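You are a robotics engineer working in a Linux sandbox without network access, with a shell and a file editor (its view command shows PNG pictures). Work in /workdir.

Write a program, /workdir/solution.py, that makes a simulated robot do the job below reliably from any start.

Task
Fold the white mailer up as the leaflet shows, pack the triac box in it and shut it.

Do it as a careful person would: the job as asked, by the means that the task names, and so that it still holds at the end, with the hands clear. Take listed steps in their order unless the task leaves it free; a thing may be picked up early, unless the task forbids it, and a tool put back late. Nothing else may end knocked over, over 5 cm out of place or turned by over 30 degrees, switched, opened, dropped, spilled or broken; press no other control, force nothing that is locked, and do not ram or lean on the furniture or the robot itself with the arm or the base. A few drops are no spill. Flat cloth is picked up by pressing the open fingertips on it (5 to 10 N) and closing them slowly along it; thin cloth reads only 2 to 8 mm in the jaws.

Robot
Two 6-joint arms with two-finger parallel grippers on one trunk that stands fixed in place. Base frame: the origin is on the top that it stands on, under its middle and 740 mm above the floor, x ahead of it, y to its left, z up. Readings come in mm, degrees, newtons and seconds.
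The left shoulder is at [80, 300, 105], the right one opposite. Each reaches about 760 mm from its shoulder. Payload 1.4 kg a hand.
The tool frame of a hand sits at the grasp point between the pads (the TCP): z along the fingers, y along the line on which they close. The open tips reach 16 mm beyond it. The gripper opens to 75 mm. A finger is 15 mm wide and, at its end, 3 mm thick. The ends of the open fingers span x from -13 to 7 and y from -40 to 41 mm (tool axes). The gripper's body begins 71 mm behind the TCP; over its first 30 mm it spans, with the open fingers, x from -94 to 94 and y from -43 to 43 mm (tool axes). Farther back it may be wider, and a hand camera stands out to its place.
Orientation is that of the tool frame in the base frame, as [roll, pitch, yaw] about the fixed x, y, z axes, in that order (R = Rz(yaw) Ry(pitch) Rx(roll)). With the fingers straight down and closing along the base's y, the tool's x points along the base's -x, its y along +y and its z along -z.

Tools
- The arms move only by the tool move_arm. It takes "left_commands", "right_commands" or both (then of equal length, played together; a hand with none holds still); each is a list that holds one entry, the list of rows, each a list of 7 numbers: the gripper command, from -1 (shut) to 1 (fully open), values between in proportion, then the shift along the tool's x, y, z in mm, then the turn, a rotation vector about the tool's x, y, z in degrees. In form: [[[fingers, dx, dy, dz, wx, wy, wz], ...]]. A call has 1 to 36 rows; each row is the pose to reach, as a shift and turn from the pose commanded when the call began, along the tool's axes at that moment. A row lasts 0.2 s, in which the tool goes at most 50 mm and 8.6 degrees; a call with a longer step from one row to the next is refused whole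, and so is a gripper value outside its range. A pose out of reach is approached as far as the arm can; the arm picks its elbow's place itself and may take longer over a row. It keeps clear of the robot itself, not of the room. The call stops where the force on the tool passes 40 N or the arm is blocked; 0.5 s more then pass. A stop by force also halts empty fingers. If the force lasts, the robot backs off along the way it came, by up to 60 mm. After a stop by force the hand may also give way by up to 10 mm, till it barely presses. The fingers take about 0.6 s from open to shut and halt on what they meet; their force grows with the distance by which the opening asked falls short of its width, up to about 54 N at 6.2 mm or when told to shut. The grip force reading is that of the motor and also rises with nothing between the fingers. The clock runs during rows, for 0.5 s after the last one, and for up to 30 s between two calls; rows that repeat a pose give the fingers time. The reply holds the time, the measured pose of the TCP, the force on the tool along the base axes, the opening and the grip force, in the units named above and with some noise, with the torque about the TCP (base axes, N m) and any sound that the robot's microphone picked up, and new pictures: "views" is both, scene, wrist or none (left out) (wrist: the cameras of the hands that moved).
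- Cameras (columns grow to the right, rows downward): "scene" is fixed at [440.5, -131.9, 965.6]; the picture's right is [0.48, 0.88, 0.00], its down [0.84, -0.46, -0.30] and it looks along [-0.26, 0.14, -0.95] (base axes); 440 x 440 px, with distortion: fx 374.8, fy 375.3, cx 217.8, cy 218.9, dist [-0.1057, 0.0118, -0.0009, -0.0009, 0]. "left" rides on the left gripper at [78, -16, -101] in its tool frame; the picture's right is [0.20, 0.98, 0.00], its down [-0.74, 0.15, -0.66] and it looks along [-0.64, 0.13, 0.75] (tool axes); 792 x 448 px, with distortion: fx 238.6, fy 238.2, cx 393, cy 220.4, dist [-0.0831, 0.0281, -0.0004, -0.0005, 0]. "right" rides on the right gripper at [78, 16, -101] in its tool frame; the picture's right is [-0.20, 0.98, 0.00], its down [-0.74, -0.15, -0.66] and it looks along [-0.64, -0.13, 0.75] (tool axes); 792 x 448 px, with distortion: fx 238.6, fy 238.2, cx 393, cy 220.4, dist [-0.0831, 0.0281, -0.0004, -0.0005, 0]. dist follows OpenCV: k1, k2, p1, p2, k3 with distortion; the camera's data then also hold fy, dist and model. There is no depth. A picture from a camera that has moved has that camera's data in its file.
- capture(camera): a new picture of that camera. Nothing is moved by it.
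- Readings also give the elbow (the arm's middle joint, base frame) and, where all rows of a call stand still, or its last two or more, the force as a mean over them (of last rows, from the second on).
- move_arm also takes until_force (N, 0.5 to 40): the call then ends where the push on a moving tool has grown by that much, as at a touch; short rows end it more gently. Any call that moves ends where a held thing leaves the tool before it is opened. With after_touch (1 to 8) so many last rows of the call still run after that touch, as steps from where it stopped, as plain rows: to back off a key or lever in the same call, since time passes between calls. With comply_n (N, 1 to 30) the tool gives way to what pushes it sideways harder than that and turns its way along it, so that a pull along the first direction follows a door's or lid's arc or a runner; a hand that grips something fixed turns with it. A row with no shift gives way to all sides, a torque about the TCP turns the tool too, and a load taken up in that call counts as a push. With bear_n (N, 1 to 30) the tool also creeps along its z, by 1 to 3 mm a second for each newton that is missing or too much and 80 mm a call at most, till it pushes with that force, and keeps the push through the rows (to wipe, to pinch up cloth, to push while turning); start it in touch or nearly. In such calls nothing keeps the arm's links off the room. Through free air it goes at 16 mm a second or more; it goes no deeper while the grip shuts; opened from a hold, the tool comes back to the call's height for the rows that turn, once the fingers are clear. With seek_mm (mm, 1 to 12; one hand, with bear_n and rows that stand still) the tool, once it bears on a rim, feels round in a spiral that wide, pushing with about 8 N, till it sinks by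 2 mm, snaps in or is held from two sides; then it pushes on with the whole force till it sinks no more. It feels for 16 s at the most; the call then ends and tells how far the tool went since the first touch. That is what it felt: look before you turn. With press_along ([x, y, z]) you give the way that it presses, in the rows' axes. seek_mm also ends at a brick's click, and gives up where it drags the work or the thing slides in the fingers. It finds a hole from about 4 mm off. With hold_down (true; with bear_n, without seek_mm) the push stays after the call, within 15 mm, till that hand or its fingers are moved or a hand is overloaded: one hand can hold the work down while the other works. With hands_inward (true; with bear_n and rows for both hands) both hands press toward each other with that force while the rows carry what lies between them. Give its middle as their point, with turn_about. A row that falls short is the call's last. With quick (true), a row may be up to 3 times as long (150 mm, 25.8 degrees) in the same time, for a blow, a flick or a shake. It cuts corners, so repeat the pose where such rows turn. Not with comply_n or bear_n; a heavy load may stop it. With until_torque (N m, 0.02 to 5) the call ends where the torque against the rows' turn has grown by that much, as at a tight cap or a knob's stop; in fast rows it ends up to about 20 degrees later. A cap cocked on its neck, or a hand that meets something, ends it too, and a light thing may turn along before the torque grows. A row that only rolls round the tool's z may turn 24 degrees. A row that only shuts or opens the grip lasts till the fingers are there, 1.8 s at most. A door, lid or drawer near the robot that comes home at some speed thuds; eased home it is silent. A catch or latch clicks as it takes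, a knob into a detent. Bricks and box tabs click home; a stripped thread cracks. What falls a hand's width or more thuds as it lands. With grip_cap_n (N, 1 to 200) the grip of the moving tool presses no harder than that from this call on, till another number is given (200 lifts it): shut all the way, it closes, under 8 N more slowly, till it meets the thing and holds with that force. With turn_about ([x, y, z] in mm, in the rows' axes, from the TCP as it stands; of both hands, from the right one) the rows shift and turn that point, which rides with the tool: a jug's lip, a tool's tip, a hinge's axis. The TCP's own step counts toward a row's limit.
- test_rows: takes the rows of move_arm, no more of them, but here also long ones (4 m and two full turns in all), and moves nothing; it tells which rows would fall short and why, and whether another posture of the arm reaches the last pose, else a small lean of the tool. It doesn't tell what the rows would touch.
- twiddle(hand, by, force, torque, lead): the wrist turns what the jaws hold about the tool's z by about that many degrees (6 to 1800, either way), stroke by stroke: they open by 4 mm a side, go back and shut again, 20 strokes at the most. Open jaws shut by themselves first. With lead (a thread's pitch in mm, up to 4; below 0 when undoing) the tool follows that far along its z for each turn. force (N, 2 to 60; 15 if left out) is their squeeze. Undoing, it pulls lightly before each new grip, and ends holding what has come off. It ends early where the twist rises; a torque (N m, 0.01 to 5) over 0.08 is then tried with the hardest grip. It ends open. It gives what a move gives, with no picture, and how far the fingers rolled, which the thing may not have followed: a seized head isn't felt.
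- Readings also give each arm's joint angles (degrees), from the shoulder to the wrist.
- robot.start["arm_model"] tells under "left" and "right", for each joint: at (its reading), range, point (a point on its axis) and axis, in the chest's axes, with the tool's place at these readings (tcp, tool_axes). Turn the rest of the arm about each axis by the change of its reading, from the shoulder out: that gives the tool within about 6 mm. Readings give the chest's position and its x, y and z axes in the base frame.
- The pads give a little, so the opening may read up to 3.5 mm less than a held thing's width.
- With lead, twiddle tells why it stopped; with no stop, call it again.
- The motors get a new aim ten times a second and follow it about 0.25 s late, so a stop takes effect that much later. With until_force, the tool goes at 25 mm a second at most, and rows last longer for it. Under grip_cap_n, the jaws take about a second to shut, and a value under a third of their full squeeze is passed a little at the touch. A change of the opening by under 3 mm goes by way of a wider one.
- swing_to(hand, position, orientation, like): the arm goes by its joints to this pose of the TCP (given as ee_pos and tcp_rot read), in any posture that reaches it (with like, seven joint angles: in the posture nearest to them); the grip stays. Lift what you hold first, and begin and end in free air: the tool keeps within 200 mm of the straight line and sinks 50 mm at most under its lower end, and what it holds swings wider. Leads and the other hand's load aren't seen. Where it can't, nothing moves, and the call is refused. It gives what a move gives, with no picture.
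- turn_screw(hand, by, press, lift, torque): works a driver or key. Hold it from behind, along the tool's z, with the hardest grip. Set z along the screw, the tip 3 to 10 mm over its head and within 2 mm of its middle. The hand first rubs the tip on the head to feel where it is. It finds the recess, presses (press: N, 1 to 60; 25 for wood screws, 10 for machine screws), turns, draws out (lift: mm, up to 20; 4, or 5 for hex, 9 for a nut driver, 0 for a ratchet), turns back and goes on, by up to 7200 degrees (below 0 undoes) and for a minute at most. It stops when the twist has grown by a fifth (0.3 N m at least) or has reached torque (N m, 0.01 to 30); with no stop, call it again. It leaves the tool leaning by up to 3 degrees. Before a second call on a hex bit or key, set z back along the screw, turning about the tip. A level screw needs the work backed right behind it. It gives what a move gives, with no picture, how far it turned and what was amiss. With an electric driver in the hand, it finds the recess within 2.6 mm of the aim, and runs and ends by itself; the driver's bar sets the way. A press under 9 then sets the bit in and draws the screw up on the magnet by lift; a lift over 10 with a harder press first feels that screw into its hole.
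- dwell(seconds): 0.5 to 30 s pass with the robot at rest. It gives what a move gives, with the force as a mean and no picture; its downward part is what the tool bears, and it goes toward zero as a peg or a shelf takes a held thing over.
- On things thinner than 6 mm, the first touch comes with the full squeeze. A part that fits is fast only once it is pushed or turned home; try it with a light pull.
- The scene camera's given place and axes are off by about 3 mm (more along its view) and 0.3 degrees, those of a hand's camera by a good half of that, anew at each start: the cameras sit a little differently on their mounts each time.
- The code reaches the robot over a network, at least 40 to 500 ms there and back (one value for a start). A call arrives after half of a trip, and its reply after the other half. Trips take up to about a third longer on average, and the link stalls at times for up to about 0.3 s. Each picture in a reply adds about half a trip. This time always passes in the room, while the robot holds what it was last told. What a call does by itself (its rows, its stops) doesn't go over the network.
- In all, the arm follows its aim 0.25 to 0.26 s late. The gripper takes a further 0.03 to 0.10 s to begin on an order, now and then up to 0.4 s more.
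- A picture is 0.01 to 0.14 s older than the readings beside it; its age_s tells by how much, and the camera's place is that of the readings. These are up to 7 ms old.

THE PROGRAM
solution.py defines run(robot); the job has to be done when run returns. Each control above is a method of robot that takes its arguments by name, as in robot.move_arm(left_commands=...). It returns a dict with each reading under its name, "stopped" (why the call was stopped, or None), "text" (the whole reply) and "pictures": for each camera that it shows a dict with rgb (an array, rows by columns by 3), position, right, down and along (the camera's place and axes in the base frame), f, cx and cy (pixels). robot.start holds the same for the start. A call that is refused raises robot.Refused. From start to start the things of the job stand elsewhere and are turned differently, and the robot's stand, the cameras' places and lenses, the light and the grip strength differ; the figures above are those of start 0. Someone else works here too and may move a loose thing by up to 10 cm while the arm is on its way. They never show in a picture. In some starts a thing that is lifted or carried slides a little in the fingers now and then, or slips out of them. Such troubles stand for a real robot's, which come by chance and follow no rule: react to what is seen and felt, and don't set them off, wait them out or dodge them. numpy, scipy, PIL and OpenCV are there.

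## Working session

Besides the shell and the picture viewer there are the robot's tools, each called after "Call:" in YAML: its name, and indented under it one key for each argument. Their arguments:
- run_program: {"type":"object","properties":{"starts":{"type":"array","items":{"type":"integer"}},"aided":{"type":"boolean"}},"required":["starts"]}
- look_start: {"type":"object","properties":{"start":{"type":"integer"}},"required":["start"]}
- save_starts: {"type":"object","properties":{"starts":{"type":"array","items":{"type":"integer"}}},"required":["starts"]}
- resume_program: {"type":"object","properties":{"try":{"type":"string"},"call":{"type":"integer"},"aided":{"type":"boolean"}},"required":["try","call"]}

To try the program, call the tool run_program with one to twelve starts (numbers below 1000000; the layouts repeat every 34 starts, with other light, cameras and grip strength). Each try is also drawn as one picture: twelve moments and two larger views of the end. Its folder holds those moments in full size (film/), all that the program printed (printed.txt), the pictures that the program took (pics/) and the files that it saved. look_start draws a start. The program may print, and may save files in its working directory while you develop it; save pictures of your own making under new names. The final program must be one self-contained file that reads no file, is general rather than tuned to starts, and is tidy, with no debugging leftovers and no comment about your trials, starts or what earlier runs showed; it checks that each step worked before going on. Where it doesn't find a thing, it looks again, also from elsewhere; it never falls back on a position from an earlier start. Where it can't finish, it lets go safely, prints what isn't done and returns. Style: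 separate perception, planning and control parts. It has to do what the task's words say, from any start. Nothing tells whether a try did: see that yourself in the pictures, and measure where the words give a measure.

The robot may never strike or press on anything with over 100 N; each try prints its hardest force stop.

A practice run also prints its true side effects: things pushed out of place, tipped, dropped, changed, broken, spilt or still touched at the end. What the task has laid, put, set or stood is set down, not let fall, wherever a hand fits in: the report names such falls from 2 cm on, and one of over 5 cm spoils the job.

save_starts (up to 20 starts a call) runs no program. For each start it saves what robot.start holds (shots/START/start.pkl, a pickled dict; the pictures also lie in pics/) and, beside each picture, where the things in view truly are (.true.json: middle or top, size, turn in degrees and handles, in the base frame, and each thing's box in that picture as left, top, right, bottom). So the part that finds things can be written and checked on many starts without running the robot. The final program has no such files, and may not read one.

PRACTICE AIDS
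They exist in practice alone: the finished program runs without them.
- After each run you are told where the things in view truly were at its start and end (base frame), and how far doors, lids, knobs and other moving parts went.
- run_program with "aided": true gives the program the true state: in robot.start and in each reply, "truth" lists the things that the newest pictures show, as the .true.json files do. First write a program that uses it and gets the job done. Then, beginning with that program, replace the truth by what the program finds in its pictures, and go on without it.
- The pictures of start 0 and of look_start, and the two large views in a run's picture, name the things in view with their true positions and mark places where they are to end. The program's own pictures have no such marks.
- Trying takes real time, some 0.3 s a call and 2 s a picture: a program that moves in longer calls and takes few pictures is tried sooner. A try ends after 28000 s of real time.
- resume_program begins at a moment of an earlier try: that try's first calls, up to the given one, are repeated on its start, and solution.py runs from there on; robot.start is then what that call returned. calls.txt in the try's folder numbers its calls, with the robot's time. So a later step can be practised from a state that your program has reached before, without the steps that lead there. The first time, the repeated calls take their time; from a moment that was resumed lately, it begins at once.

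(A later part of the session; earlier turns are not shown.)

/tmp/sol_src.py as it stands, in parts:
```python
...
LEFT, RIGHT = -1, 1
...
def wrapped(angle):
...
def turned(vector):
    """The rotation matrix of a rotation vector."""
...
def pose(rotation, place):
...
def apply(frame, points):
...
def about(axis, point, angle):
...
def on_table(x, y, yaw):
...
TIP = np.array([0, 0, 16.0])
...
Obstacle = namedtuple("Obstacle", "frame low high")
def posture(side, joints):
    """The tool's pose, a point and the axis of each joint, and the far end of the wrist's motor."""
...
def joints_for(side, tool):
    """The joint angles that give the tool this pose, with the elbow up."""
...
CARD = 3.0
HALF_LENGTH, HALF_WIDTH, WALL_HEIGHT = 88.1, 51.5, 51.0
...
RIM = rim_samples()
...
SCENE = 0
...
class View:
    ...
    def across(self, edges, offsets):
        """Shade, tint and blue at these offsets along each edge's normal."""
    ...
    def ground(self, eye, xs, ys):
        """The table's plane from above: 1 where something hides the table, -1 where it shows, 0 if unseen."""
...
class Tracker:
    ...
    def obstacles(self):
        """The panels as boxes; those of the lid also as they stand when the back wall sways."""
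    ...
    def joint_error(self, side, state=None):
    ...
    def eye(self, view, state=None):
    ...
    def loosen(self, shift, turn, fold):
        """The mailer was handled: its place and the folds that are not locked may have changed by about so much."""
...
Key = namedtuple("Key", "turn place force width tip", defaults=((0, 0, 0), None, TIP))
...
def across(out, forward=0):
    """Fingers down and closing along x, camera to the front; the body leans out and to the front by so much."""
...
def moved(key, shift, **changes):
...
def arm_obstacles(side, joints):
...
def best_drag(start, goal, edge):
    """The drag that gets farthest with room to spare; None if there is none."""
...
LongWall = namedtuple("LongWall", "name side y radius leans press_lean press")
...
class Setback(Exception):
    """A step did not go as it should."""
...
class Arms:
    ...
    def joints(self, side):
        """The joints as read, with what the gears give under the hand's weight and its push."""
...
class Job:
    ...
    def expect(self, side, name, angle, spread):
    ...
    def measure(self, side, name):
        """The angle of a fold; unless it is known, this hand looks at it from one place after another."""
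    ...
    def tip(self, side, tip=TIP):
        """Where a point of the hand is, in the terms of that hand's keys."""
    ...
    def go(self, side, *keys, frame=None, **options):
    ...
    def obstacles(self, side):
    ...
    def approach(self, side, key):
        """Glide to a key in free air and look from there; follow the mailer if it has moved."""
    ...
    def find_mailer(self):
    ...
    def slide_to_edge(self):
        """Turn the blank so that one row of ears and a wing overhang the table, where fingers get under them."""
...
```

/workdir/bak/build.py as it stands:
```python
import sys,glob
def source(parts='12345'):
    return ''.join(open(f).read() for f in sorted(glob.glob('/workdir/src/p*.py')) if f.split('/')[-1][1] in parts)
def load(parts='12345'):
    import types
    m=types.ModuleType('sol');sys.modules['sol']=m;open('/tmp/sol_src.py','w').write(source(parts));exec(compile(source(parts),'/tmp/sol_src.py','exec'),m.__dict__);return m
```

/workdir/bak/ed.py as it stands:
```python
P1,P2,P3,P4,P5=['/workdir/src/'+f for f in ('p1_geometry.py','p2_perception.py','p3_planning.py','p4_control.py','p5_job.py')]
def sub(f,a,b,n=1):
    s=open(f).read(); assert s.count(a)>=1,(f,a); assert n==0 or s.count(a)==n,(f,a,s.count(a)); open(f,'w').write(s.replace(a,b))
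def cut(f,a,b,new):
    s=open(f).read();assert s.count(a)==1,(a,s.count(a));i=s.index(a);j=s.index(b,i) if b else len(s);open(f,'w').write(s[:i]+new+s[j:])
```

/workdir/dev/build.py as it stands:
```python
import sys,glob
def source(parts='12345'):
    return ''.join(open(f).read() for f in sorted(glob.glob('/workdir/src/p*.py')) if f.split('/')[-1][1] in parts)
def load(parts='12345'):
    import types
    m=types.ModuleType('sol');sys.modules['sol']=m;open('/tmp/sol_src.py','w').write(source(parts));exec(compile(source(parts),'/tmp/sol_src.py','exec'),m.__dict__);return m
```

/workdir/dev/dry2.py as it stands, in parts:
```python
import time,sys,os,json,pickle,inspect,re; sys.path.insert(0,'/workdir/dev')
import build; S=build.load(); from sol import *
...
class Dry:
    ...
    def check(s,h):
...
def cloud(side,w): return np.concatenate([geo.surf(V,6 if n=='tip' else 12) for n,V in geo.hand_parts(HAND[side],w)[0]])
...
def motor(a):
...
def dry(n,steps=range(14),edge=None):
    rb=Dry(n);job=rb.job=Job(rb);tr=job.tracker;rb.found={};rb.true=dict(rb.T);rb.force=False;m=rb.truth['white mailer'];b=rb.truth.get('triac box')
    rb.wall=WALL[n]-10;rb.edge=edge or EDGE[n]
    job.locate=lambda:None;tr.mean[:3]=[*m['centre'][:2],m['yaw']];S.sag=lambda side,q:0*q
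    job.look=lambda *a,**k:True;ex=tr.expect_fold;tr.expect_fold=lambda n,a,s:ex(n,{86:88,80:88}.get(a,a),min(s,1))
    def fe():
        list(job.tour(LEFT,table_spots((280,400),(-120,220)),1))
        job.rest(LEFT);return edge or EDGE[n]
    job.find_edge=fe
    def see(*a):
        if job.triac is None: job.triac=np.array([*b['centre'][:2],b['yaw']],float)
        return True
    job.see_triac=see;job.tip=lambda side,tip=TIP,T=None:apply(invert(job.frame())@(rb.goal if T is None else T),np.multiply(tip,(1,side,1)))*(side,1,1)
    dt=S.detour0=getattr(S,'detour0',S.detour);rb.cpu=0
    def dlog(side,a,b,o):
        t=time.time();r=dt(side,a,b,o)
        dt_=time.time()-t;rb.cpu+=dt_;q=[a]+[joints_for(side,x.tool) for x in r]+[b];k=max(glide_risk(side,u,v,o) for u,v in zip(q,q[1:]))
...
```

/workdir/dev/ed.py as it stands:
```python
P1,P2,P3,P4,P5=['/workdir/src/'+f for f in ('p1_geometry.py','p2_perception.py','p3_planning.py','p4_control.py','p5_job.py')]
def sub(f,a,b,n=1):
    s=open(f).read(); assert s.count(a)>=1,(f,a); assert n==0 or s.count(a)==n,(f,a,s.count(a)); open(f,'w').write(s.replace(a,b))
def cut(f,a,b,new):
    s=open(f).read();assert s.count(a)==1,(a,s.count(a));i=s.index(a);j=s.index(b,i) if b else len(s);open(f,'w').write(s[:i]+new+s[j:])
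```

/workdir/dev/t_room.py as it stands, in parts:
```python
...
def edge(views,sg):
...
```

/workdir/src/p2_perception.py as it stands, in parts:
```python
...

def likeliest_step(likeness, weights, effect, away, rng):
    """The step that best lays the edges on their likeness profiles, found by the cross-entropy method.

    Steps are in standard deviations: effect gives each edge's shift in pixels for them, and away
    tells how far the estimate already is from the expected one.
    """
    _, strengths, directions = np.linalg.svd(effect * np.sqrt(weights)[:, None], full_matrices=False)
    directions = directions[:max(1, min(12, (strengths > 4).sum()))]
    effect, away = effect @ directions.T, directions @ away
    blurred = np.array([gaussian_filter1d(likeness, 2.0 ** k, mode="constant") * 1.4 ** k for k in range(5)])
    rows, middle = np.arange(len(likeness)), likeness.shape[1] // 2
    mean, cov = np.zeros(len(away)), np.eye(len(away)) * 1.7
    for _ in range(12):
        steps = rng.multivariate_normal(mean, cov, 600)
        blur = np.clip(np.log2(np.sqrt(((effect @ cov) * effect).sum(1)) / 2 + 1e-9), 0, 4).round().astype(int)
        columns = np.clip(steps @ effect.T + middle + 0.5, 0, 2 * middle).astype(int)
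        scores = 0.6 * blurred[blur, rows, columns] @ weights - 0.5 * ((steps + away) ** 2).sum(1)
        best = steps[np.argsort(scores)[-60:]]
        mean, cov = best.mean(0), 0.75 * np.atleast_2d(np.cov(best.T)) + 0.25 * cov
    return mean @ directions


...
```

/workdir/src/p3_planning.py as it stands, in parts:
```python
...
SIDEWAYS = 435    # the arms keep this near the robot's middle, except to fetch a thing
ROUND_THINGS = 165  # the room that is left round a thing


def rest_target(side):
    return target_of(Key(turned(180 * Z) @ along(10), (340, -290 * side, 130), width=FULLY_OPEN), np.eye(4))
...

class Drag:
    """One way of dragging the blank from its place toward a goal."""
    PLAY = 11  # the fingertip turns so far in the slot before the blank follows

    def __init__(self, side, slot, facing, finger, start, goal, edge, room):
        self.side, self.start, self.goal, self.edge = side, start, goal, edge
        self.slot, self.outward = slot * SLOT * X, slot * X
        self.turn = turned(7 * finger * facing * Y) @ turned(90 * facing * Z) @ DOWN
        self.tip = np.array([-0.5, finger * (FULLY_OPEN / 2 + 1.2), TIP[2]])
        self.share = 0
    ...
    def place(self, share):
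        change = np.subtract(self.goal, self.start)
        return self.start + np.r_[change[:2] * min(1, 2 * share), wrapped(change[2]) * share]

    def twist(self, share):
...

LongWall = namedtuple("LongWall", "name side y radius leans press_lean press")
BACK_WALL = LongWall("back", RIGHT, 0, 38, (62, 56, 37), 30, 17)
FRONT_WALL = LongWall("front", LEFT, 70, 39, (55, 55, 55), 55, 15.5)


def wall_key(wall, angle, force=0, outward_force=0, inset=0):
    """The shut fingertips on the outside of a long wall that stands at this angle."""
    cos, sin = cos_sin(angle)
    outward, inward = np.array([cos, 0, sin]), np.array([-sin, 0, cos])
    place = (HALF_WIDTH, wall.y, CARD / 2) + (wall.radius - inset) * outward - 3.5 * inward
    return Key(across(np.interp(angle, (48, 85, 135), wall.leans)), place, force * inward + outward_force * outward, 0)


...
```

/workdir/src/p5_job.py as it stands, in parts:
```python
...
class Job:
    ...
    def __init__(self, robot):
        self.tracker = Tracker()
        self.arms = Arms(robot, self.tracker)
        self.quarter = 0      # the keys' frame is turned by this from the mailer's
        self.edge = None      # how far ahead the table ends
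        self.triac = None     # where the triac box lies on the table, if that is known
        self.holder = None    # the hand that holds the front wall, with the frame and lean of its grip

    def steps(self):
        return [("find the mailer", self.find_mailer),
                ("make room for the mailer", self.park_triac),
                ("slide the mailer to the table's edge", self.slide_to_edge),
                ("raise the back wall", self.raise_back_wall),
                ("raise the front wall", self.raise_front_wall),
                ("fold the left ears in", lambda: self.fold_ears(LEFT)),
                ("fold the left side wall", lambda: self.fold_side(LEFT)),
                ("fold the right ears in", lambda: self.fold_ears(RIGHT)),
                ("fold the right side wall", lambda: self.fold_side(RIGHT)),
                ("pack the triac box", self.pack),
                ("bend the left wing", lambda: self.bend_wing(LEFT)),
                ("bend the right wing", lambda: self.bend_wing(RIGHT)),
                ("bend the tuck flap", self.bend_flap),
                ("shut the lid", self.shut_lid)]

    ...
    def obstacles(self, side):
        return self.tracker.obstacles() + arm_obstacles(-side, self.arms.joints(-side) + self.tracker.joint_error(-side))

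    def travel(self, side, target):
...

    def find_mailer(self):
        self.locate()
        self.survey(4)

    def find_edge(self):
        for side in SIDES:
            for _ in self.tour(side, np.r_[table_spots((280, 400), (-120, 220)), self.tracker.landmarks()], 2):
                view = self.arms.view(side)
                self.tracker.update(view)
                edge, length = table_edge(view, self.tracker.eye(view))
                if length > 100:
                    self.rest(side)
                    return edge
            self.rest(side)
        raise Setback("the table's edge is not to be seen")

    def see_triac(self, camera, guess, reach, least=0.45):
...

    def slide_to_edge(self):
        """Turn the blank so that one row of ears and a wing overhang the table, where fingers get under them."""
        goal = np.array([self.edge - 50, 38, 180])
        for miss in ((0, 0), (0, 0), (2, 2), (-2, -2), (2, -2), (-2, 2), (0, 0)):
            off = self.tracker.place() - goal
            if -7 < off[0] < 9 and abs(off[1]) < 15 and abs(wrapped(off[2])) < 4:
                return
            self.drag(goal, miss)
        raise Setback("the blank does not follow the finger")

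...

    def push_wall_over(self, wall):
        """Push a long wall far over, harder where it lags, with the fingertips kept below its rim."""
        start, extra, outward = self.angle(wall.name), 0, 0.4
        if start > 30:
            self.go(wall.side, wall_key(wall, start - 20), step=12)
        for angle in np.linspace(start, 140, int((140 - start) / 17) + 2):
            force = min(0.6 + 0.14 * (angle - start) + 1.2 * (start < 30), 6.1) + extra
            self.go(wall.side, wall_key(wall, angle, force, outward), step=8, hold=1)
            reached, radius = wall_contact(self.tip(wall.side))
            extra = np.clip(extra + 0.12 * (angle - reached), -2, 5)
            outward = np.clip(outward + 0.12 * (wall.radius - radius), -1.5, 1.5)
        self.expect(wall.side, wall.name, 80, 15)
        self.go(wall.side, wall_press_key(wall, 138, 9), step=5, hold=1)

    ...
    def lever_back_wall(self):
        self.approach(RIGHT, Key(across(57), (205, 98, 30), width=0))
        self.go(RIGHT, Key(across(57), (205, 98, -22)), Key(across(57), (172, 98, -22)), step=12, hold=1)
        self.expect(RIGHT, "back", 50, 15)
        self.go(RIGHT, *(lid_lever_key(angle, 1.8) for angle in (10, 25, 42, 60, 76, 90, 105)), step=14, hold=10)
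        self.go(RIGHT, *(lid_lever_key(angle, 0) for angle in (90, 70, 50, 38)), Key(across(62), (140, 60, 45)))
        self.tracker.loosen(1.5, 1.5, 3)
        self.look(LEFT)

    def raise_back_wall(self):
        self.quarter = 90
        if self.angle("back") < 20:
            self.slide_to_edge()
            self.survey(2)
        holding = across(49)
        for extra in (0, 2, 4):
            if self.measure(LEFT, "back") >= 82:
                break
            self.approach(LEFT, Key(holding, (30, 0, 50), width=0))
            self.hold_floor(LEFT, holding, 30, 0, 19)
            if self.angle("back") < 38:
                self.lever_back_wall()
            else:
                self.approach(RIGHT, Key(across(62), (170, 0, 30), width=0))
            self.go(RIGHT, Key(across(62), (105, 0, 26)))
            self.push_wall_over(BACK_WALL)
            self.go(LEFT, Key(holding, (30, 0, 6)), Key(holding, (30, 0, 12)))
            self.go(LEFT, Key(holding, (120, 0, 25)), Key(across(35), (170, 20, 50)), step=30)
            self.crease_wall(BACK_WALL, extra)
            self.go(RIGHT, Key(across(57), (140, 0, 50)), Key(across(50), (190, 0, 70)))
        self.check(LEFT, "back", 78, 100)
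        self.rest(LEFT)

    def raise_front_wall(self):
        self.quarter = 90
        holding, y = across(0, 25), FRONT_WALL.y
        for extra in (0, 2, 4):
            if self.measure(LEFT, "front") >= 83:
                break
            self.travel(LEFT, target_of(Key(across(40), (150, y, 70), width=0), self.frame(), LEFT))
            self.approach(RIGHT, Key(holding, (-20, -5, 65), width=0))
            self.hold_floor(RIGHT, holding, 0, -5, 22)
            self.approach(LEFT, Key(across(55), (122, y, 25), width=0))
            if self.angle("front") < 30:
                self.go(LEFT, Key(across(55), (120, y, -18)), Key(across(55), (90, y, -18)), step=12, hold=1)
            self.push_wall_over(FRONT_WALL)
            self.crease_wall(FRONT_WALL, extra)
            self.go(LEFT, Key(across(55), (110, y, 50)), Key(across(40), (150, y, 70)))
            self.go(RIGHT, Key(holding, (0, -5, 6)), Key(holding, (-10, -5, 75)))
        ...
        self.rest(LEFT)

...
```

```bash
cd /workdir && export OMP_NUM_THREADS=1 && cat > /tmp/e1.py <<'E'
import sys; sys.path.insert(0,'/workdir/dev')
from ed import *
sub(P2,'''def likeliest_step(''','''def table_goes_on(view, eye):
    """Whether the table shows farther ahead than the blank could be worked on at its edge."""
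    return (view.ground(eye, np.arange(440, 580, 4), np.arange(-400, 400, 4)) < -0.5).mean() > 0.05


def likeliest_step(''')
sub(P3,'''ROUND_THINGS = 165  # the room that is left round a thing
''','''ROUND_THINGS = 165  # the room that is left round a thing
AHEAD = 440       # on a table that goes on, the blank keeps this near, and the hands out of the space where things may stand
KEEP_OUT = Obstacle(pose(turned(30 * Y), (400, 0, 0)), (0, -600, -100), (300, 600, 500))
''')
sub(P3,'''class Drag:
''','''def folding_place(edge):
    """Where the long walls are raised: one row of ears and a wing overhang the table, if it has an edge near."""
    return np.array([edge - 50, 38, 180] if edge < np.inf else [228, 75, 180])


def foremost(place):
    return apply(on_table(*place), RIM[1])[:, 0].max()


class Drag:
''')
sub(P3,'''        return self.start + np.r_[change[:2] * min(1, 2 * share), wrapped(change[2]) * share]
''','''        place = self.start + np.r_[change[:2] * min(1, 2 * share), wrapped(change[2]) * share]
        if self.edge == np.inf:
            place[0] -= max(0, foremost(place) - max(AHEAD, foremost(self.start)))
        return place
''')
sub(P3,'''LongWall = namedtuple("LongWall", "name side y radius leans press_lean press")
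BACK_WALL = LongWall("back", RIGHT, 0, 38, (62, 56, 37), 30, 17)
FRONT_WALL = LongWall("front", LEFT, 70, 39, (55, 55, 55), 55, 15.5)
''','''LongWall = namedtuple("LongWall", "name side y radius leans press_lean press rim")
Rim = namedtuple("Rim", "y radius slant push lift enough")  # a cut edge to pry on; enough: the angle that admits a finger
BACK_WALL = LongWall("back", RIGHT, 0, 38, (62, 56, 37), 30, 17, Rim(92, 136, 20.5, 5, 1.7, 8))
FRONT_WALL = LongWall("front", LEFT, 70, 39, (55, 55, 55), 55, 15.5, Rim(30, 48.5, 0, 11, 5, 12))


def pry_key(rim, angle, push=0, lift=0, gap=0):
    """The outer fingertip against a cut edge, which it lifts by friction."""
    swing = about(-Y, (HALF_WIDTH, 0, CARD / 2), angle)
    outward = swing[:3, :3] @ turned(rim.slant * Z) @ X
    place = apply(swing, (HALF_WIDTH + rim.radius, rim.y, 0.8)) + gap * outward
    turn = turned(rim.slant * Z) @ across(20 + 0.3 * angle)
    return Key(turn, place, lift * swing[:3, 2] - push * outward, 36, (0, -18, TIP[2]))
''')
sub(P5,'''        self.edge = None      # how far ahead the table ends
''','''        self.edge = None      # how far ahead the table ends; infinite if it goes on
''')
sub(P5,'''        return self.tracker.obstacles() + arm_obstacles(-side, self.arms.joints(-side) + self.tracker.joint_error(-side))
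''','''        other_arm = arm_obstacles(-side, self.arms.joints(-side) + self.tracker.joint_error(-side))
        return self.tracker.obstacles() + other_arm + [KEEP_OUT] * (self.edge == np.inf)
''')
sub(P5,'''    def find_mailer(self):
''','''    def find_mailer(self):
        view = self.arms.view(SCENE)
        if table_goes_on(view, self.tracker.eye(view)):
            self.edge = np.inf
''')
sub(P5,'''        raise Setback("the table's edge is not to be seen")
''','''        return np.inf
''')
sub(P5,'''("slide the mailer to the table's edge", self.slide_to_edge)''','''("slide the blank into place", self.slide_blank)''')
sub(P5,'''    def slide_to_edge(self):
        """Turn the blank so that one row of ears and a wing overhang the table, where fingers get under them."""
        goal = np.array([self.edge - 50, 38, 180])
''','''    def slide_blank(self):
        """Turn the blank so that each hand has one of the long walls before it."""
        goal = folding_place(self.edge)
''')
sub(P5,'self.slide_to_edge()','self.slide_blank()')
sub(P5,'''    def push_wall_over(self, wall):
''','''    def get_under(self, wall):
        """The height at which the fingertips get under a long wall; without an overhang it is pried up first."""
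        if self.edge < np.inf:
            return wall.below
        for effort in (1, 1.3, 1.6):
            if self.measure(wall.side, wall.name) < wall.rim.enough:
                self.pry(wall, effort * wall.rim.push)
        self.check(wall.side, wall.name, wall.rim.enough, 100)
        return 4

    def pry(self, wall, push):
        """Slide a fingertip along the table against the card's edge and lift that, so that the crease takes a set."""
        side, rim = wall.side, wall.rim
        self.approach(side, moved(pry_key(rim, 0, gap=10), 25 * Z))
        self.go(side, moved(pry_key(rim, 0, gap=10), 6 * Z), pry_key(rim, 0, lift=-2, gap=10), step=8, hold=1)
        self.go(side, pry_key(rim, 0, 2, -2), pry_key(rim, 0, push, -1.5), step=5, hold=1)
        self.expect(side, wall.name, 16, 14)
        for angle in np.linspace(0, 50, 6):
            key = pry_key(rim, angle, push, rim.lift * min(1, 0.4 + angle / 15))
            self.go(side, key, step=6, hold=1)
            if np.linalg.norm(self.tip(side, key.tip) - key.place) > 16:
                break
        self.go(side, pry_key(rim, max(angle, 15), gap=25), hold=2)
        self.tracker.loosen(3, 2, 3)

    def push_wall_over(self, wall):
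''')
sub(P3,'press_lean press rim")','press_lean press below rim")')
sub(P3,'30, 17, Rim','30, 17, -22, Rim');sub(P3,'55, 15.5, Rim','55, 15.5, -18, Rim')
sub(P5,'''        self.approach(RIGHT, Key(across(57), (205, 98, 30), width=0))
        self.go(RIGHT, Key(across(57), (205, 98, -22)), Key(across(57), (172, 98, -22)), step=12, hold=1)
''','''        height = self.get_under(BACK_WALL)
        self.approach(RIGHT, Key(across(57), (205, 98, 30), width=0))
        self.go(RIGHT, *(Key(across(57), (x, 98, height)) for x in (205, 172)), step=12, hold=1)
''')
sub(P5,'''            self.approach(LEFT, Key(across(55), (122, y, 25), width=0))
            if self.angle("front") < 30:
                self.go(LEFT, Key(across(55), (120, y, -18)), Key(across(55), (90, y, -18)), step=12, hold=1)
''','''            height = self.get_under(FRONT_WALL)
            self.approach(LEFT, Key(across(55), (122, y, 25), width=0))
            if self.angle("front") < 30:
                self.go(LEFT, *(Key(across(55), (x, y, height)) for x in (120, 90)), step=12, hold=1)
''')
D='/workdir/dev/dry2.py'
sub(D,"WALL=[","EDGE[31]=np.inf\nWALL=[")
sub(D,"        on=C[","""        if s.edge==np.inf:
            for tag,TT in (('',T),('c',s.T[h])):
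                P=np.r_[apply(TT,cloud(side,round(s.w[h]/10)*10)),motor(posture(side,joints_for(side,TT)))];u=P@[.97,-.242,0]-443;v=abs(P@[.242,.97,0]-92)-210
                d=np.maximum((-u+.73*P[:,2])/1.24,v).min()
                if d<25: out.append((tag+'LEAF',d))
        on=C[""")
sub(D,"    job.find_edge=fe","    job.find_edge=fe;S.table_goes_on=lambda *a:n==31;job.arms.view=lambda c:None;tr.eye=lambda v:None")
E
python /tmp/e1.py && W=1 python dev/dry2.py "[31]" && cat > dev/t_drag.py <<'E'
import sys; sys.path.insert(0,'/workdir/dev')
import build; S=build.load(); from sol import *
start=np.array([150,70,-64.]);goal=folding_place(np.inf)
for k in range(3):
    d=best_drag(start,goal,np.inf);print(d.side,d.slot,d.share)
    for sh in np.linspace(0,d.share,11):
        p=d.place(sh);P=apply(on_table(*p),RIM[1]);print(p.round(),'post %d leaf %d'%(np.hypot(P[:,0],P[:,1]).min()-52,443-(P@[.97,-.242,0]).max()),end=' ; ')
    start=d.place(d.share);print()
    if d.share>.99: break
E
python dev/t_drag.py
```

```text
31 calls 726 rows 6637 cpu 42 1 park_triac r.J4 4@413,-112,84; 3 ~lever_bac r.LEAF 5@205,98,30; 3 ~lever_bac r.cLEAF 5@205,98,30; 3 lever_back r.LEAF -9@205,98,4; 3 lever_back r.cLEAF -9@205,98,4; 3 lever_back r.table 4@205,98,4; 3 raise_back l.cam 75@120,0,25; 4 RISK R3 5s 190,0,70>-20,-5,65; 4 ~pry l.motor 5@87,72,61; 4 pry l.motor 16@68,30,49; 4 pry l.cmotor 1@83,30,7; 4 pry l.chands 7@83,30,7; 4 pry l.hands 17@68,30,49; 4 ~tour l.motor 20@98,92,142; 4 raise_fron l.table 7@90,70,4; 4 raise_fron l.F -1@90,70,4; 4 raise_fron l.lfe 0@90,70,4; 4 push_wall_ l.cmotor 7@24,70,29; 4 push_wall_ l.hands 13@24,70,29; 4 crease_wal l.hands 11@20,70,25; 4 crease_wal l.cmotor 10@20,70,25; 6 roll_side_ l.motor 15@82,-7,21; 6 roll_side_ l.cmotor 24@82,-7,21; 7 ~fold_ear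 r.cam 96@121,-104,55; 7 fold_ear r.cam 98@118,-109,22; 8 get_under_ r.LEAF 18@174,0,7; 8 get_under_ r.cLEAF 18@174,0,7; 8 roll_side_ r.motor 18@82,-7,21; 8 roll_side_ r.cmotor 18@80,-7,24; 9 grip_triac r.cam 82@380,-25,9; 9 put_triac_ r.cam 83@380,-25,18; 12 bend_flap r.hands 14@49,78,140
-1 [81.75  0.    0.  ] 1.0
[150.  70. -64.] post 14 leaf 90 ; [166.  71. -76.] post 26 leaf 59 ; [181.  72. -87.] post 32 leaf 37 ; [193.  73. -99.] post 29 leaf 28 ; [ 194.   74. -110.] post 14 leaf 27 ; [ 204.   75. -122.] post 13 leaf 16 ; [ 223.   75. -134.] post 15 leaf 6 ; [ 228.   75. -145.] post -4 leaf 18 ; [ 228.   75. -157.] post -2 leaf 40 ; [ 228.   75. -168.] post -3 leaf 50 ; [ 228.   75. -180.] post -2 leaf 45 ; 
```

```bash
cd /workdir && export OMP_NUM_THREADS=1 && cat > /tmp/e2.py <<'E'
import sys; sys.path.insert(0,'/workdir/dev')
from ed import *
sub(P3,'[228, 75, 180]','[232, 80, 180]')
cut(P3,'LongWall = namedtuple','def wall_key','''LongWall = namedtuple("LongWall", "name side y radius leans press_lean press rim")
Rim = namedtuple("Rim", "y radius slant leans push lift top enough")  # the cut edge by which a wall is pried up
BACK_WALL = LongWall("back", RIGHT, 0, 38, (62, 56, 37), 30, 17, Rim(92, 136, 20.5, (20, 20), 5, 1.7, 100, 38))
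FRONT_WALL = LongWall("front", LEFT, 70, 39, (55, 55, 55), 55, 15.5, Rim(30, 48.5, 0, (26, 42), 11, 5, 75, 14))


def pry_key(rim, angle, push=0, lift=0, gap=0):
    """The outer fingertip against a cut edge, which it lifts by friction."""
    swing = about(-Y, (HALF_WIDTH, 0, CARD / 2), angle)
    outward = swing[:3, :3] @ turned(rim.slant * Z) @ X
    place = apply(swing, (HALF_WIDTH + rim.radius, rim.y, 0.8)) + gap * outward
    turn = turned(rim.slant * Z) @ across(np.interp(angle, (0, 60), rim.leans))
    return Key(turn, place, lift * swing[:3, 2] - push * outward, 36, (0, -18, TIP[2]))


''')
cut(P5,'    def get_under(self, wall)','    def push_wall_over','''    def pry_up(self, wall):
        """Where nothing overhangs the table, pry a long wall up till the fingers fit behind it."""
        for effort in (1, 1.25, 1.5):
            if self.measure(wall.side, wall.name) < wall.rim.enough:
                self.pry(wall, effort * wall.rim.push)
        self.check(wall.side, wall.name, wall.rim.enough, 100)

    def pry(self, wall, push):
        """Push a fingertip against the card's cut edge and lift that round the hinge, so that the crease takes a set."""
        side, rim = wall.side, wall.rim
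        start = max(0, self.angle(wall.name) - np.degrees(8 / rim.radius))
        down = 2 * (start < 2)
        beside = pry_key(rim, start, lift=-down, gap=12)
        self.approach(side, moved(beside, 25 * Z, force=(0, 0, 0)))
        self.go(side, moved(beside, 6 * Z, force=(0, 0, 0)), beside, step=8, hold=1)
        self.go(side, *(pry_key(rim, start, force, -down) for force in (2, push)), step=5, hold=1)
        self.expect(side, wall.name, rim.top / 3, rim.top / 3)
        for angle in np.linspace(start, rim.top, 9):
            key = pry_key(rim, angle, push, rim.lift * min(1, 0.4 + angle / 15))
            self.go(side, key, step=6, hold=1)
            if np.linalg.norm(self.tip(side, key.tip) - key.place) > 16:
                break
        self.go(side, pry_key(rim, max(angle, 20), gap=25), hold=2)
        self.tracker.loosen(3, 2, 3)

''')
sub(P5,'''        height = self.get_under(BACK_WALL)
        self.approach(RIGHT, Key(across(57), (205, 98, 30), width=0))
        self.go(RIGHT, *(Key(across(57), (x, 98, height)) for x in (205, 172)), step=12, hold=1)
''','''        self.approach(RIGHT, Key(across(57), (205, 98, 30), width=0))
        self.go(RIGHT, Key(across(57), (205, 98, -22)), Key(across(57), (172, 98, -22)), step=12, hold=1)
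''')
sub(P5,'''            if self.angle("back") < 38:
''','''            if self.edge == np.inf:
                self.pry_up(BACK_WALL)
            if self.angle("back") < BACK_WALL.rim.enough:
''')
sub(P5,'''            height = self.get_under(FRONT_WALL)
''','''            if self.edge == np.inf:
                self.pry_up(FRONT_WALL)
''')
sub(P5,'''        holding, y = across(0, 25), FRONT_WALL.y
''','''        holding, y, height = across(0, 25), FRONT_WALL.y, -18 if self.edge < np.inf else 4
''')
sub('/workdir/dev/dry2.py',"{86:88,80:88}","{86:88,80:88,100/3:50}")
E
python /tmp/e2.py && W=1 python dev/dry2.py "[31]" "range(5)"; python dev/t_drag.py; ./mk tries=1 stop=4
```

```text
31 calls 241 rows 2279 cpu 33 1 park_triac r.J4 4@413,-112,84; 3 pry r.cLEAF 22@183,90,7; 3 pry r.J4 -14@9,95,165; 3 ~tour r.J4 -11@28,97,165; 3 raise_back l.cam 78@120,0,25; 4 RISK R4 5s 190,0,70>-20,-5,65; 4 ~tour l.motor 6@65,34,82; 4 ~pry l.motor 1@111,57,53; 4 pry l.cmotor 4@84,30,9; 4 pry l.chands 8@84,30,9; 4 pry l.hands 1@51,30,60; 4 pry l.motor 5@58,30,84; 4 ~tour l.hands 9@65,34,82; 4 raise_fron l.table 7@120,70,4; 4 push_wall_ l.cmotor 7@24,70,29; 4 push_wall_ l.hands 13@24,70,29; 4 crease_wal l.hands 11@20,70,25; 4 crease_wal l.cmotor 10@22,70,28
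-1 [81.75  0.    0.  ] 1.0
[150.  70. -64.] post 14 leaf 90 ; [166.  72. -76.] post 27 leaf 58 ; [183.  74. -87.] post 34 leaf 36 ; [193.  76. -99.] post 30 leaf 28 ; [ 194.   78. -110.] post 14 leaf 27 ; [ 204.   80. -122.] post 14 leaf 17 ; [ 223.   80. -134.] post 13 leaf 7 ; [ 232.   80. -145.] post 0 leaf 15 ; [ 232.   80. -157.] post 3 leaf 37 ; [ 232.   80. -168.] post 1 leaf 47 ; [ 232.   80. -180.] post 4 leaf 42 ; 
```

```bash
cd /workdir && export OMP_NUM_THREADS=1 && cat > /tmp/e3.py <<'E'
import sys; sys.path.insert(0,'/workdir/dev')
from ed import *
sub(P3,'(20, 20), 5, 1.7, 100, 38','(20, 32), 5, 1.7, 92, 38')
sub(P3,'(26, 42), 11, 5, 75, 14','(28, 50), 11, 5, 60, 14')
sub(P3,'np.interp(angle, (0, 60), rim.leans)','np.interp(angle, (0, rim.top), rim.leans)')
sub('/workdir/dev/dry2.py',"100/3:50","92/3:45")
E
python /tmp/e3.py && W=1 python dev/dry2.py "[31]" "range(3,5)";  ./mk tries=1 stop=4
```

```text
31 calls 244 rows 2267 cpu 36 3 pry r.cLEAF 22@183,90,7; 3 pry r.J4 2@32,95,170; 3 ~tour r.J4 3@35,93,171; 3 push_wall_ r.table 7@87,0,14; 3 raise_back l.cam 78@120,0,25; 4 RISK R4 5s 190,0,70>-20,-5,65; 4 ~tour l.motor 15@96,71,128; 4 ~pry l.motor 1@78,75,75; 4 pry l.cmotor 5@65,30,57; 4 pry l.chands 10@84,30,9; 4 pry l.hands 15@65,30,57; 4 raise_fron l.table 7@120,70,4; 4 raise_fron l.F 1@90,70,4; 4 raise_fron l.lfe 2@90,70,4; 4 push_wall_ l.cmotor 7@24,70,29; 4 push_wall_ l.hands 13@24,70,29; 4 crease_wal l.hands 11@20,70,25; 4 crease_wal l.cmotor 10@22,70,28
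```

Call:
run_program:
  starts: [31,65]
  aided: true

```text
start 31: the program ran to its end; ended at 234 s after 97 calls; force stops 0; side effects: none; picture: runs/059_start31/film.png
truly, at the start (base frame, mm): white mailer middle [150.0, 70.0, 2.0], turned -64.0 degrees; triac box middle [190.0, -247.0, 14.0], turned 129.0 degrees; white mailer inside top [154.0, 71.0, 3.0], turned -64.0 degrees; white mailer tuck flap middle [348.0, 165.0, 2.0], turned to 0.0 degrees (shut 90.0, open 0.0); white mailer left lid wing middle [245.0, 220.0, 2.0], turned to 0.0 degrees (shut 90.0, open 0.0); white mailer lid middle [285.0, 135.0, 2.0], turned to -0.0 degrees (shut 90.0, open 0.0); white mailer left back ear middle [170.0, 198.0, 2.0], turned to 0.0 degrees (shut 90.0, open 0.0); white mailer right lid wing middle [327.0, 51.0, 2.0], turned to 0.0 degrees (shut 90.0, open 0.0); white mailer back wall middle [218.0, 103.0, 2.0], turned to -0.0 degrees (shut 90.0, open 0.0); leaflet middle [546.0, -41.0, 133.0], turned -104.0 degrees; white mailer right inner wall middle [223.0, -80.0, 2.0], turned to 0.0 degrees (shut 90.0, open 0.0); white mailer right wall top middle [211.0, -56.0, 2.0], turned to 0.0 degrees (shut 90.0, open 0.0); white mailer right back ear middle [264.0, 6.0, 2.0], turned to 0.0 degrees (shut 90.0, open 0.0); white mailer left outer wall middle [101.0, 171.0, 2.0], turned to -0.0 degrees (shut 90.0, open 0.0); white mailer left wall top middle [89.0, 195.0, 2.0], turned to -0.0 degrees (shut 90.0, open 0.0); white mailer left inner wall middle [77.0, 219.0, 2.0], turned to 0.0 degrees (shut 90.0, open 0.0)
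truly, at the end (base frame, mm): white mailer middle [219.0, 72.0, 2.0], turned 179.0 degrees; triac box middle [230.0, -336.0, 14.0], turned -180.0 degrees; white mailer inside top [219.0, 68.0, 3.0], turned 179.0 degrees; white mailer tuck flap middle [217.0, -131.0, 76.0], turned to -0.1 degrees (shut 90.0, open 0.0); white mailer left front ear middle [327.0, 145.0, 2.0], turned to 0.0 degrees (shut 90.0, open 0.0); white mailer front wall middle [220.0, 147.0, 2.0], turned to 0.1 degrees (shut 90.0, open 0.0); white mailer left lid wing middle [312.0, -70.0, 46.0], turned to 1.0 degrees (shut 90.0, open 0.0); white mailer lid middle [218.0, -68.0, 45.0], turned to -0.1 degrees (shut 90.0, open 0.0); white mailer left outer wall middle [332.0, 70.0, 2.0], turned to 0.0 degrees (shut 90.0, open 0.0); white mailer left wall top middle [359.0, 70.0, 2.0], turned to -0.0 degrees (shut 90.0, open 0.0); white mailer left inner wall middle [385.0, 70.0, 2.0], turned to -0.0 degrees (shut 90.0, open 0.0); white mailer right front ear middle [113.0, 147.0, 2.0], turned to 0.1 degrees (shut 90.0, open 0.0); white mailer left back ear middle [325.0, -1.0, 12.0], turned to 0.0 degrees (shut 90.0, open 0.0); white mailer right lid wing middle [124.0, -68.0, 45.0], turned to 0.0 degrees (shut 90.0, open 0.0); leaflet middle [546.0, -41.0, 133.0], turned -104.0 degrees; white mailer back wall middle [218.0, -2.0, 12.0], turned to 26.4 degrees (shut 90.0, open 0.0)
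truly, parts that move: white mailer tuck flap turns from 90 (shut) to 0 (open) degrees: 0 at the start, -0.1 to 0 on the way, -0.1 at the end; white mailer left lid wing turns from 90 (shut) to 0 (open) degrees: 0 at the start, 0 to 8.6 on the way, 1 at the end; white mailer lid turns from 90 (shut) to 0 (open) degrees: -0 at the start, -0.1 to 14 on the way, -0.1 at the end; white mailer left back ear turns from 90 (shut) to 0 (open) degrees: 0 at the start, 0 to 0 on the way, 0 at the end; white mailer right lid wing turns from 90 (shut) to 0 (open) degrees: 0 at the start, 0 to 0.1 on the way, 0 at the end; white mailer back wall turns from 90 (shut) to 0 (open) degrees: -0 at the start, -0 to 68.4 on the way, 26.4 at the end; white mailer right inner wall turns from 90 (shut) to 0 (open) degrees: 0 at the start, 0 to 0 on the way, -0 at the end; white mailer right wall top turns from 90 (shut) to 0 (open) degrees: 0 at the start, 0 to 0 on the way, -0 at the end

start 65: the program ran to its end; ended at 288 s after 112 calls; force stops 0; side effects: none; picture: runs/059_start65/film.png
truly, at the start (base frame, mm): white mailer middle [150.0, 70.0, 2.0], turned -64.0 degrees; triac box middle [190.0, -247.0, 14.0], turned 129.0 degrees; white mailer inside top [154.0, 71.0, 3.0], turned -64.0 degrees; white mailer tuck flap middle [348.0, 165.0, 2.0], turned to 0.0 degrees (shut 90.0, open 0.0); white mailer left lid wing middle [245.0, 220.0, 2.0], turned to 0.0 degrees (shut 90.0, open 0.0); white mailer lid middle [285.0, 135.0, 2.0], turned to -0.0 degrees (shut 90.0, open 0.0); white mailer left back ear middle [170.0, 198.0, 2.0], turned to 0.0 degrees (shut 90.0, open 0.0); white mailer right lid wing middle [327.0, 51.0, 2.0], turned to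 0.0 degrees (shut 90.0, open 0.0); white mailer back wall middle [218.0, 103.0, 2.0], turned to -0.0 degrees (shut 90.0, open 0.0); leaflet middle [546.0, -41.0, 133.0], turned -104.0 degrees; white mailer right inner wall middle [223.0, -80.0, 2.0], turned to 0.0 degrees (shut 90.0, open 0.0); white mailer right wall top middle [211.0, -56.0, 2.0], turned to 0.0 degrees (shut 90.0, open 0.0); white mailer right back ear middle [264.0, 6.0, 2.0], turned to 0.0 degrees (shut 90.0, open 0.0); white mailer left outer wall middle [101.0, 171.0, 2.0], turned to -0.0 degrees (shut 90.0, open 0.0); white mailer left wall top middle [89.0, 195.0, 2.0], turned to -0.0 degrees (shut 90.0, open 0.0); white mailer left inner wall middle [77.0, 219.0, 2.0], turned to 0.0 degrees (shut 90.0, open 0.0)
truly, at the end (base frame, mm): white mailer middle [221.0, 71.0, 2.0], turned 179.0 degrees; triac box middle [229.0, -337.0, 14.0], turned 180.0 degrees; white mailer inside top [221.0, 67.0, 3.0], turned 179.0 degrees; white mailer left front ear middle [329.0, 143.0, 2.0], turned to 0.0 degrees (shut 90.0, open 0.0); white mailer tuck flap middle [217.0, -149.0, 2.0], turned to 0.1 degrees (shut 90.0, open 0.0); white mailer front wall middle [222.0, 146.0, 2.0], turned to 0.1 degrees (shut 90.0, open 0.0); white mailer left lid wing middle [312.0, -81.0, 2.0], turned to 1.4 degrees (shut 90.0, open 0.0); white mailer left outer wall middle [333.0, 69.0, 2.0], turned to 0.0 degrees (shut 90.0, open 0.0); white mailer lid middle [218.0, -78.0, 2.0], turned to -0.1 degrees (shut 90.0, open 0.0); white mailer left wall top middle [361.0, 69.0, 2.0], turned to 0.0 degrees (shut 90.0, open 0.0); white mailer left inner wall middle [387.0, 68.0, 2.0], turned to 0.0 degrees (shut 90.0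, open 0.0); white mailer right front ear middle [115.0, 147.0, 2.0], turned to 0.1 degrees (shut 90.0, open 0.0); white mailer left back ear middle [327.0, -5.0, 2.0], turned to 0.0 degrees (shut 90.0, open 0.0); leaflet middle [546.0, -41.0, 133.0], turned -104.0 degrees; white mailer right lid wing middle [124.0, -78.0, 2.0], turned to 0.8 degrees (shut 90.0, open 0.0); white mailer back wall middle [220.0, -5.0, 2.0], turned to 0.1 degrees (shut 90.0, open 0.0)
truly, parts that move: white mailer tuck flap turns from 90 (shut) to 0 (open) degrees: 0 at the start, 0 to 0.1 on the way, 0.1 at the end; white mailer left lid wing turns from 90 (shut) to 0 (open) degrees: 0 at the start, 0 to 1.4 on the way, 1.4 at the end; white mailer lid turns from 90 (shut) to 0 (open) degrees: -0 at the start, -0.1 to 0.1 on the way, -0.1 at the end; white mailer left back ear turns from 90 (shut) to 0 (open) degrees: 0 at the start, 0 to 0 on the way, 0 at the end; white mailer right lid wing turns from 90 (shut) to 0 (open) degrees: 0 at the start, 0 to 0.8 on the way, 0.8 at the end; white mailer back wall turns from 90 (shut) to 0 (open) degrees: -0 at the start, -0 to 0.1 on the way, 0.1 at the end; white mailer right inner wall turns from 90 (shut) to 0 (open) degrees: 0 at the start, 0 to 0 on the way, -0 at the end; white mailer right wall top turns from 90 (shut) to 0 (open) degrees: 0 at the start, 0 to 0 on the way, -0 at the end
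```

```bash
cd /workdir && ./o 59 - 3 2 | cut -c1-120
```

```text
15:52
== 059_start31
0#0  @150,70,-64 t0
1#20 
2#31 
 #33 L ok 173/96/0 d1 e13,-1,-1
 #39 L ok 250/92/0 d14 e15,-3,-1
3#40 
 #42 L ok 250/96/0 d1 e15,-3,-1
 #44 L ok 239/95/0 d3 e15,-3,-1
 #47 R ok 193/89/0 d0 e14,-3,-1
 #49 R ok 222/95/0 d0 e14,-3,-1
 #52 L ok 127/96/0 d2 e14,-3,-1
 hold#53 L 31,1,10 e1,1,2 F-1,-2,1 w0
 hold#54 L 30,-1,7 e0,-1,6 F5,-2,27 w0
 #56 R ok 160/93/0 d5 e12,-4,-1
   pry#57 R 199,97,0 e0,1,0 F0,-1,3 w35
   pry#58 R 189,92,0 e1,0,-1 F5,2,2 w36
   pry#59 R 189,93,0 e2,1,-1 F6,3,0 w36
   pry#60 R 163,85,32 e-22,-7,4 F0,0,-1 w35
   pry#61 R 200,100,53 e-1,0,-3 F0,2,0 w35
 #64 R ok 149/95/0 d1 e11,-4,-1
 #66 R ok 159/94/0 d4 e11,-5,-1
   pry#67 R 200,96,1 e1,0,0 F1,-1,2 w36
   pry#68 R 188,92,0 e1,0,-1 F6,3,1 w36
   pry#69 R 188,93,0 e1,1,-1 F6,3,0 w36
   pry#70 R 186,93,25 e1,1,-3 F6,1,-1 w36 B7 L6 lw3
   pry#71 R 153,83,57 e-24,-9,3 F0,-1,0 w36 B0 L1 lw1
   pry#72 R 196,100,60 e-2,-1,-3 F-1,0,-1 w36
 #75 R ok 146/95/0 d1 e10,-5,-1
 #77 R ok 161/96/0 d3 e10,-6,-1
   pry#78 R 199,98,1 e0,1,0 F0,0,4 w36
   pry#79 R 188,91,0 e1,-1,0 F7,2,2 w36
   pry#80 R 188,91,0 e1,-1,-1 F8,3,0 w36
   pry#81 R 186,91,26 e1,-1,-2 F7,3,1 w36 B8 L7 lw3
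   pry#82 R 178,92,50 e1,0,-4 F7,3,0 w36 B14 L13 lw6
   pry#83 R 162,91,73 e-2,-1,-5 F6,2,1 w36 B25 lw8
   pry#84 R 144,91,94 e-3,-1,-5 F4,0,2 w36 B37
   pry#85 R 125,91,109 e0,-1,-7 F4,1,2 w36 B47
   pry#86 R 105,89,117 e4,-3,-12 F2,0,0 w36 B59
   pry#87 R 85,87,117 e10,-5,-18 F1,-1,0 w36 B68 L10 lw6
   pry#88 R 79,103,159 e0,2,0 F0,-1,0 w36 B26 lw1
 #90 R ok 129/83/0 d1 e10,-6,-1 | L0
Setback at 'raise the back wall': the back stands at 26 degrees
 let_#93 L 86,-7,53 e-1,-2,0 F-1,-2,-1 w14
Not done: raise the back wall
end #97 15:29 err 7,-2,-2,-39,-32,-80 -13,7,-9,4,24,-12
== 059_start65
0#0  @150,70,-64 t0
1#20 
2#52 
 #54 L ok 157/91/0 d2 e12,0,-1
 #60 L ok 238/87/0 d15 e14,-2,0
3#61 
 #63 L ok 237/92/0 d1 e15,-1,-1
 #65 L ok 248/97/0 d3 e15,-1,-1
 #68 R ok 194/93/0 d2 e14,-1,-1
 #70 R ok 251/94/0 d3 e13,-2,-1
 #73 L ok 121/94/0 d2 e12,-2,-1
 hold#74 L 30,2,9 e0,2,1 F1,1,0 w0
 hold#75 L 30,-1,7 e0,-1,6 F3,0,25 w0
 #77 R ok 160/94/0 d6 e10,-3,-1
   pry#78 R 199,96,2 e0,0,1 F-1,-1,4 w36
   pry#79 R 190,91,2 e2,-1,1 F6,3,2 w36
   pry#80 R 190,92,2 e2,0,1 F5,3,0 w36
   pry#81 R 165,83,32 e-20,-9,4 F-1,0,-1 w35
   pry#82 R 200,100,52 e-1,-1,-3 F0,0,0 w35
 #85 R ok 146/93/0 d2 e9,-3,-1
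 #87 R ok 159/93/0 d4 e9,-4,-1
   pry#88 R 199,96,2 e0,0,1 F1,0,5 w35
   pry#89 R 190,91,2 e2,-1,1 F7,3,1 w36
   pry#90 R 190,91,1 e3,-1,1 F6,3,0 w36
   pry#91 R 161,78,35 e-24,-14,7 F-1,2,0 w35
   pry#92 R 201,100,52 e-1,0,-3 F0,0,-1 w35
 #95 R ok 147/94/0 d1 e9,-4,-1
 #97 R ok 163/93/0 d3 e9,-5,-1
   pry#98 R 199,97,2 e0,1,2 F0,1,4 w35
   pry#99 R 189,93,2 e1,1,1 F8,4,3 w36
   pry#100 R 189,93,2 e2,1,1 F8,4,-1 w36
   pry#101 R 156,77,36 e-29,-15,8 F1,0,0 w36
   pry#102 R 200,100,55 e-2,-1,-1 F1,0,0 w36
 #105 R ok 145/95/0 d1 e8,-5,-1
Setback at 'raise the back wall': the back stands at -0 degrees
 let_#108 L 84,-2,53 e-1,0,0 F-2,-3,-1 w14
Not done: raise the back wall
end #112 15:30 err 7,-7,4,-42,-32,-77 -11,4,-9,6,25,-14
```

```bash
cd /workdir && ./o 59 - - 0,1 | sed -n '/^==/,/^2#/p' | cut -c1-100; python dev/pics.py 59 start65 77 87 >/dev/null; ls runs/059_start65/views | tr '\n' ' '; grep -h '^end' runs/056_*/out.txt
```

```text
== 059_start31
0#0  @150,70,-64 t0
 #2 S? ok 139/98/0 e8,-5,0
 #4 L ok 231/95/0 d22 e6,-3,0
 #6 L ok 206/97/0 d5 e15,-4,0
 #8 L ok 183/96/0 d4 e18,0,0
 #10 L ok 157/98/0 d4 e18,0,0
 #13 R ok 214/92/0 d20 e16,0,-1
 #15 R ok 217/97/0 d4 e14,-1,-1
 #17 R ok 195/97/0 d2 e14,-1,-1
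 #19 R ok 189/94/0 d2 e14,-1,-1
1#20 
 #21 triac S 200,-251,128 190,-247,14,129
 #23 triac R 194,-259,128 190,-247,14,129
 #25 triac R 194,-259,128 190,-247,14,129
2#31  @219,72,179 t0 (#39 d14)
== 059_start65
0#0  @150,70,-64 t0
 #2 S? ok 128/97/0 e-2,3,1
 #4 L ok 226/96/0 d21 e-1,0,1
 #6 L ok 198/94/0 d8 e11,-2,0
 #8 L ok 185/98/0 d5 e16,1,0
 #10 L ok 182/91/0 d1 e16,1,0
 #13 R ok 202/90/0 d22 e14,1,0
 #15 R ok 230/96/0 d4 e13,1,-1
 #17 R ok 197/98/0 d3 e13,1,-1
 #19 R ok 185/93/0 d2 e12,0,-1
1#20 
 #21 triac S False 190,-247,14,129
 #24 triac L False 190,-247,14,129
 #26 triac L False 190,-247,14,129
 #28 triac L False 190,-247,14,129
 #30 triac L False 190,-247,14,129
 #32 triac L False 190,-247,14,129
 #34 triac L 42,455,122 190,-247,14,129
 #36 triac L False 190,-247,14,129
 #38 triac L False 190,-247,14,129
 #42 triac R 194,-247,128 190,-247,14,129
 #44 triac R 196,-260,128 190,-247,14,129
 #46 triac R 194,-258,128 190,-247,14,129
2#52  @221,71,179 t0 (#60 d15)
001.png 002.png 004.png 006.png 008.png 010.png 013.png 015.png 017.png 019.png 021.png 024.png 026.png 028.png 030.png 032.png 034.png 036.png 038.png 042.png 044.png 046.png 054.png 060.png 063.png 065.png 068.png 070.png 073.png 077.png 085.png 087.png 095.png 097.png 105.png end #434 14:29 err -11,1,1,17,4,-27 14,-1,0,-6,24,26
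end #471 14:30 err -7,0,-1,1,4,19 -3,0,0,-7,-9,-4
end #412 14:29 err -32,1,4,19,-5,-50 28,-1,-7,-36,5,24
end #442 14:31 err 8,-3,0,-12,2,-8 -1,0,2,2,21,20
end #418 14:29 err 1,-2,1,-5,3,-4 -11,-1,3,9,-7,38
end #422 14:28 err 13,-2,2,-28,3,29 -2,6,-9,13,31,-53
end #431 14:29 err 20,-7,2,-13,26,1 -15,2,3,30,3,31
end #457 14:30 err 6,3,0,8,22,5 1,-1,5,4,3,1
end #442 14:30 err 9,2,-5,-22,10,-26 1,-2,-2,-13,15,-5
end #433 14:30 err -2,-3,5,-2,11,4 -7,0,6,-1,-16,11
end #412 14:27 err 0,0,0,-6,-11,-31 -3,-3,3,2,10,11
end #418 14:27 err 21,0,-7,-43,-15,-16 -16,3,-1,8,11,-73
```

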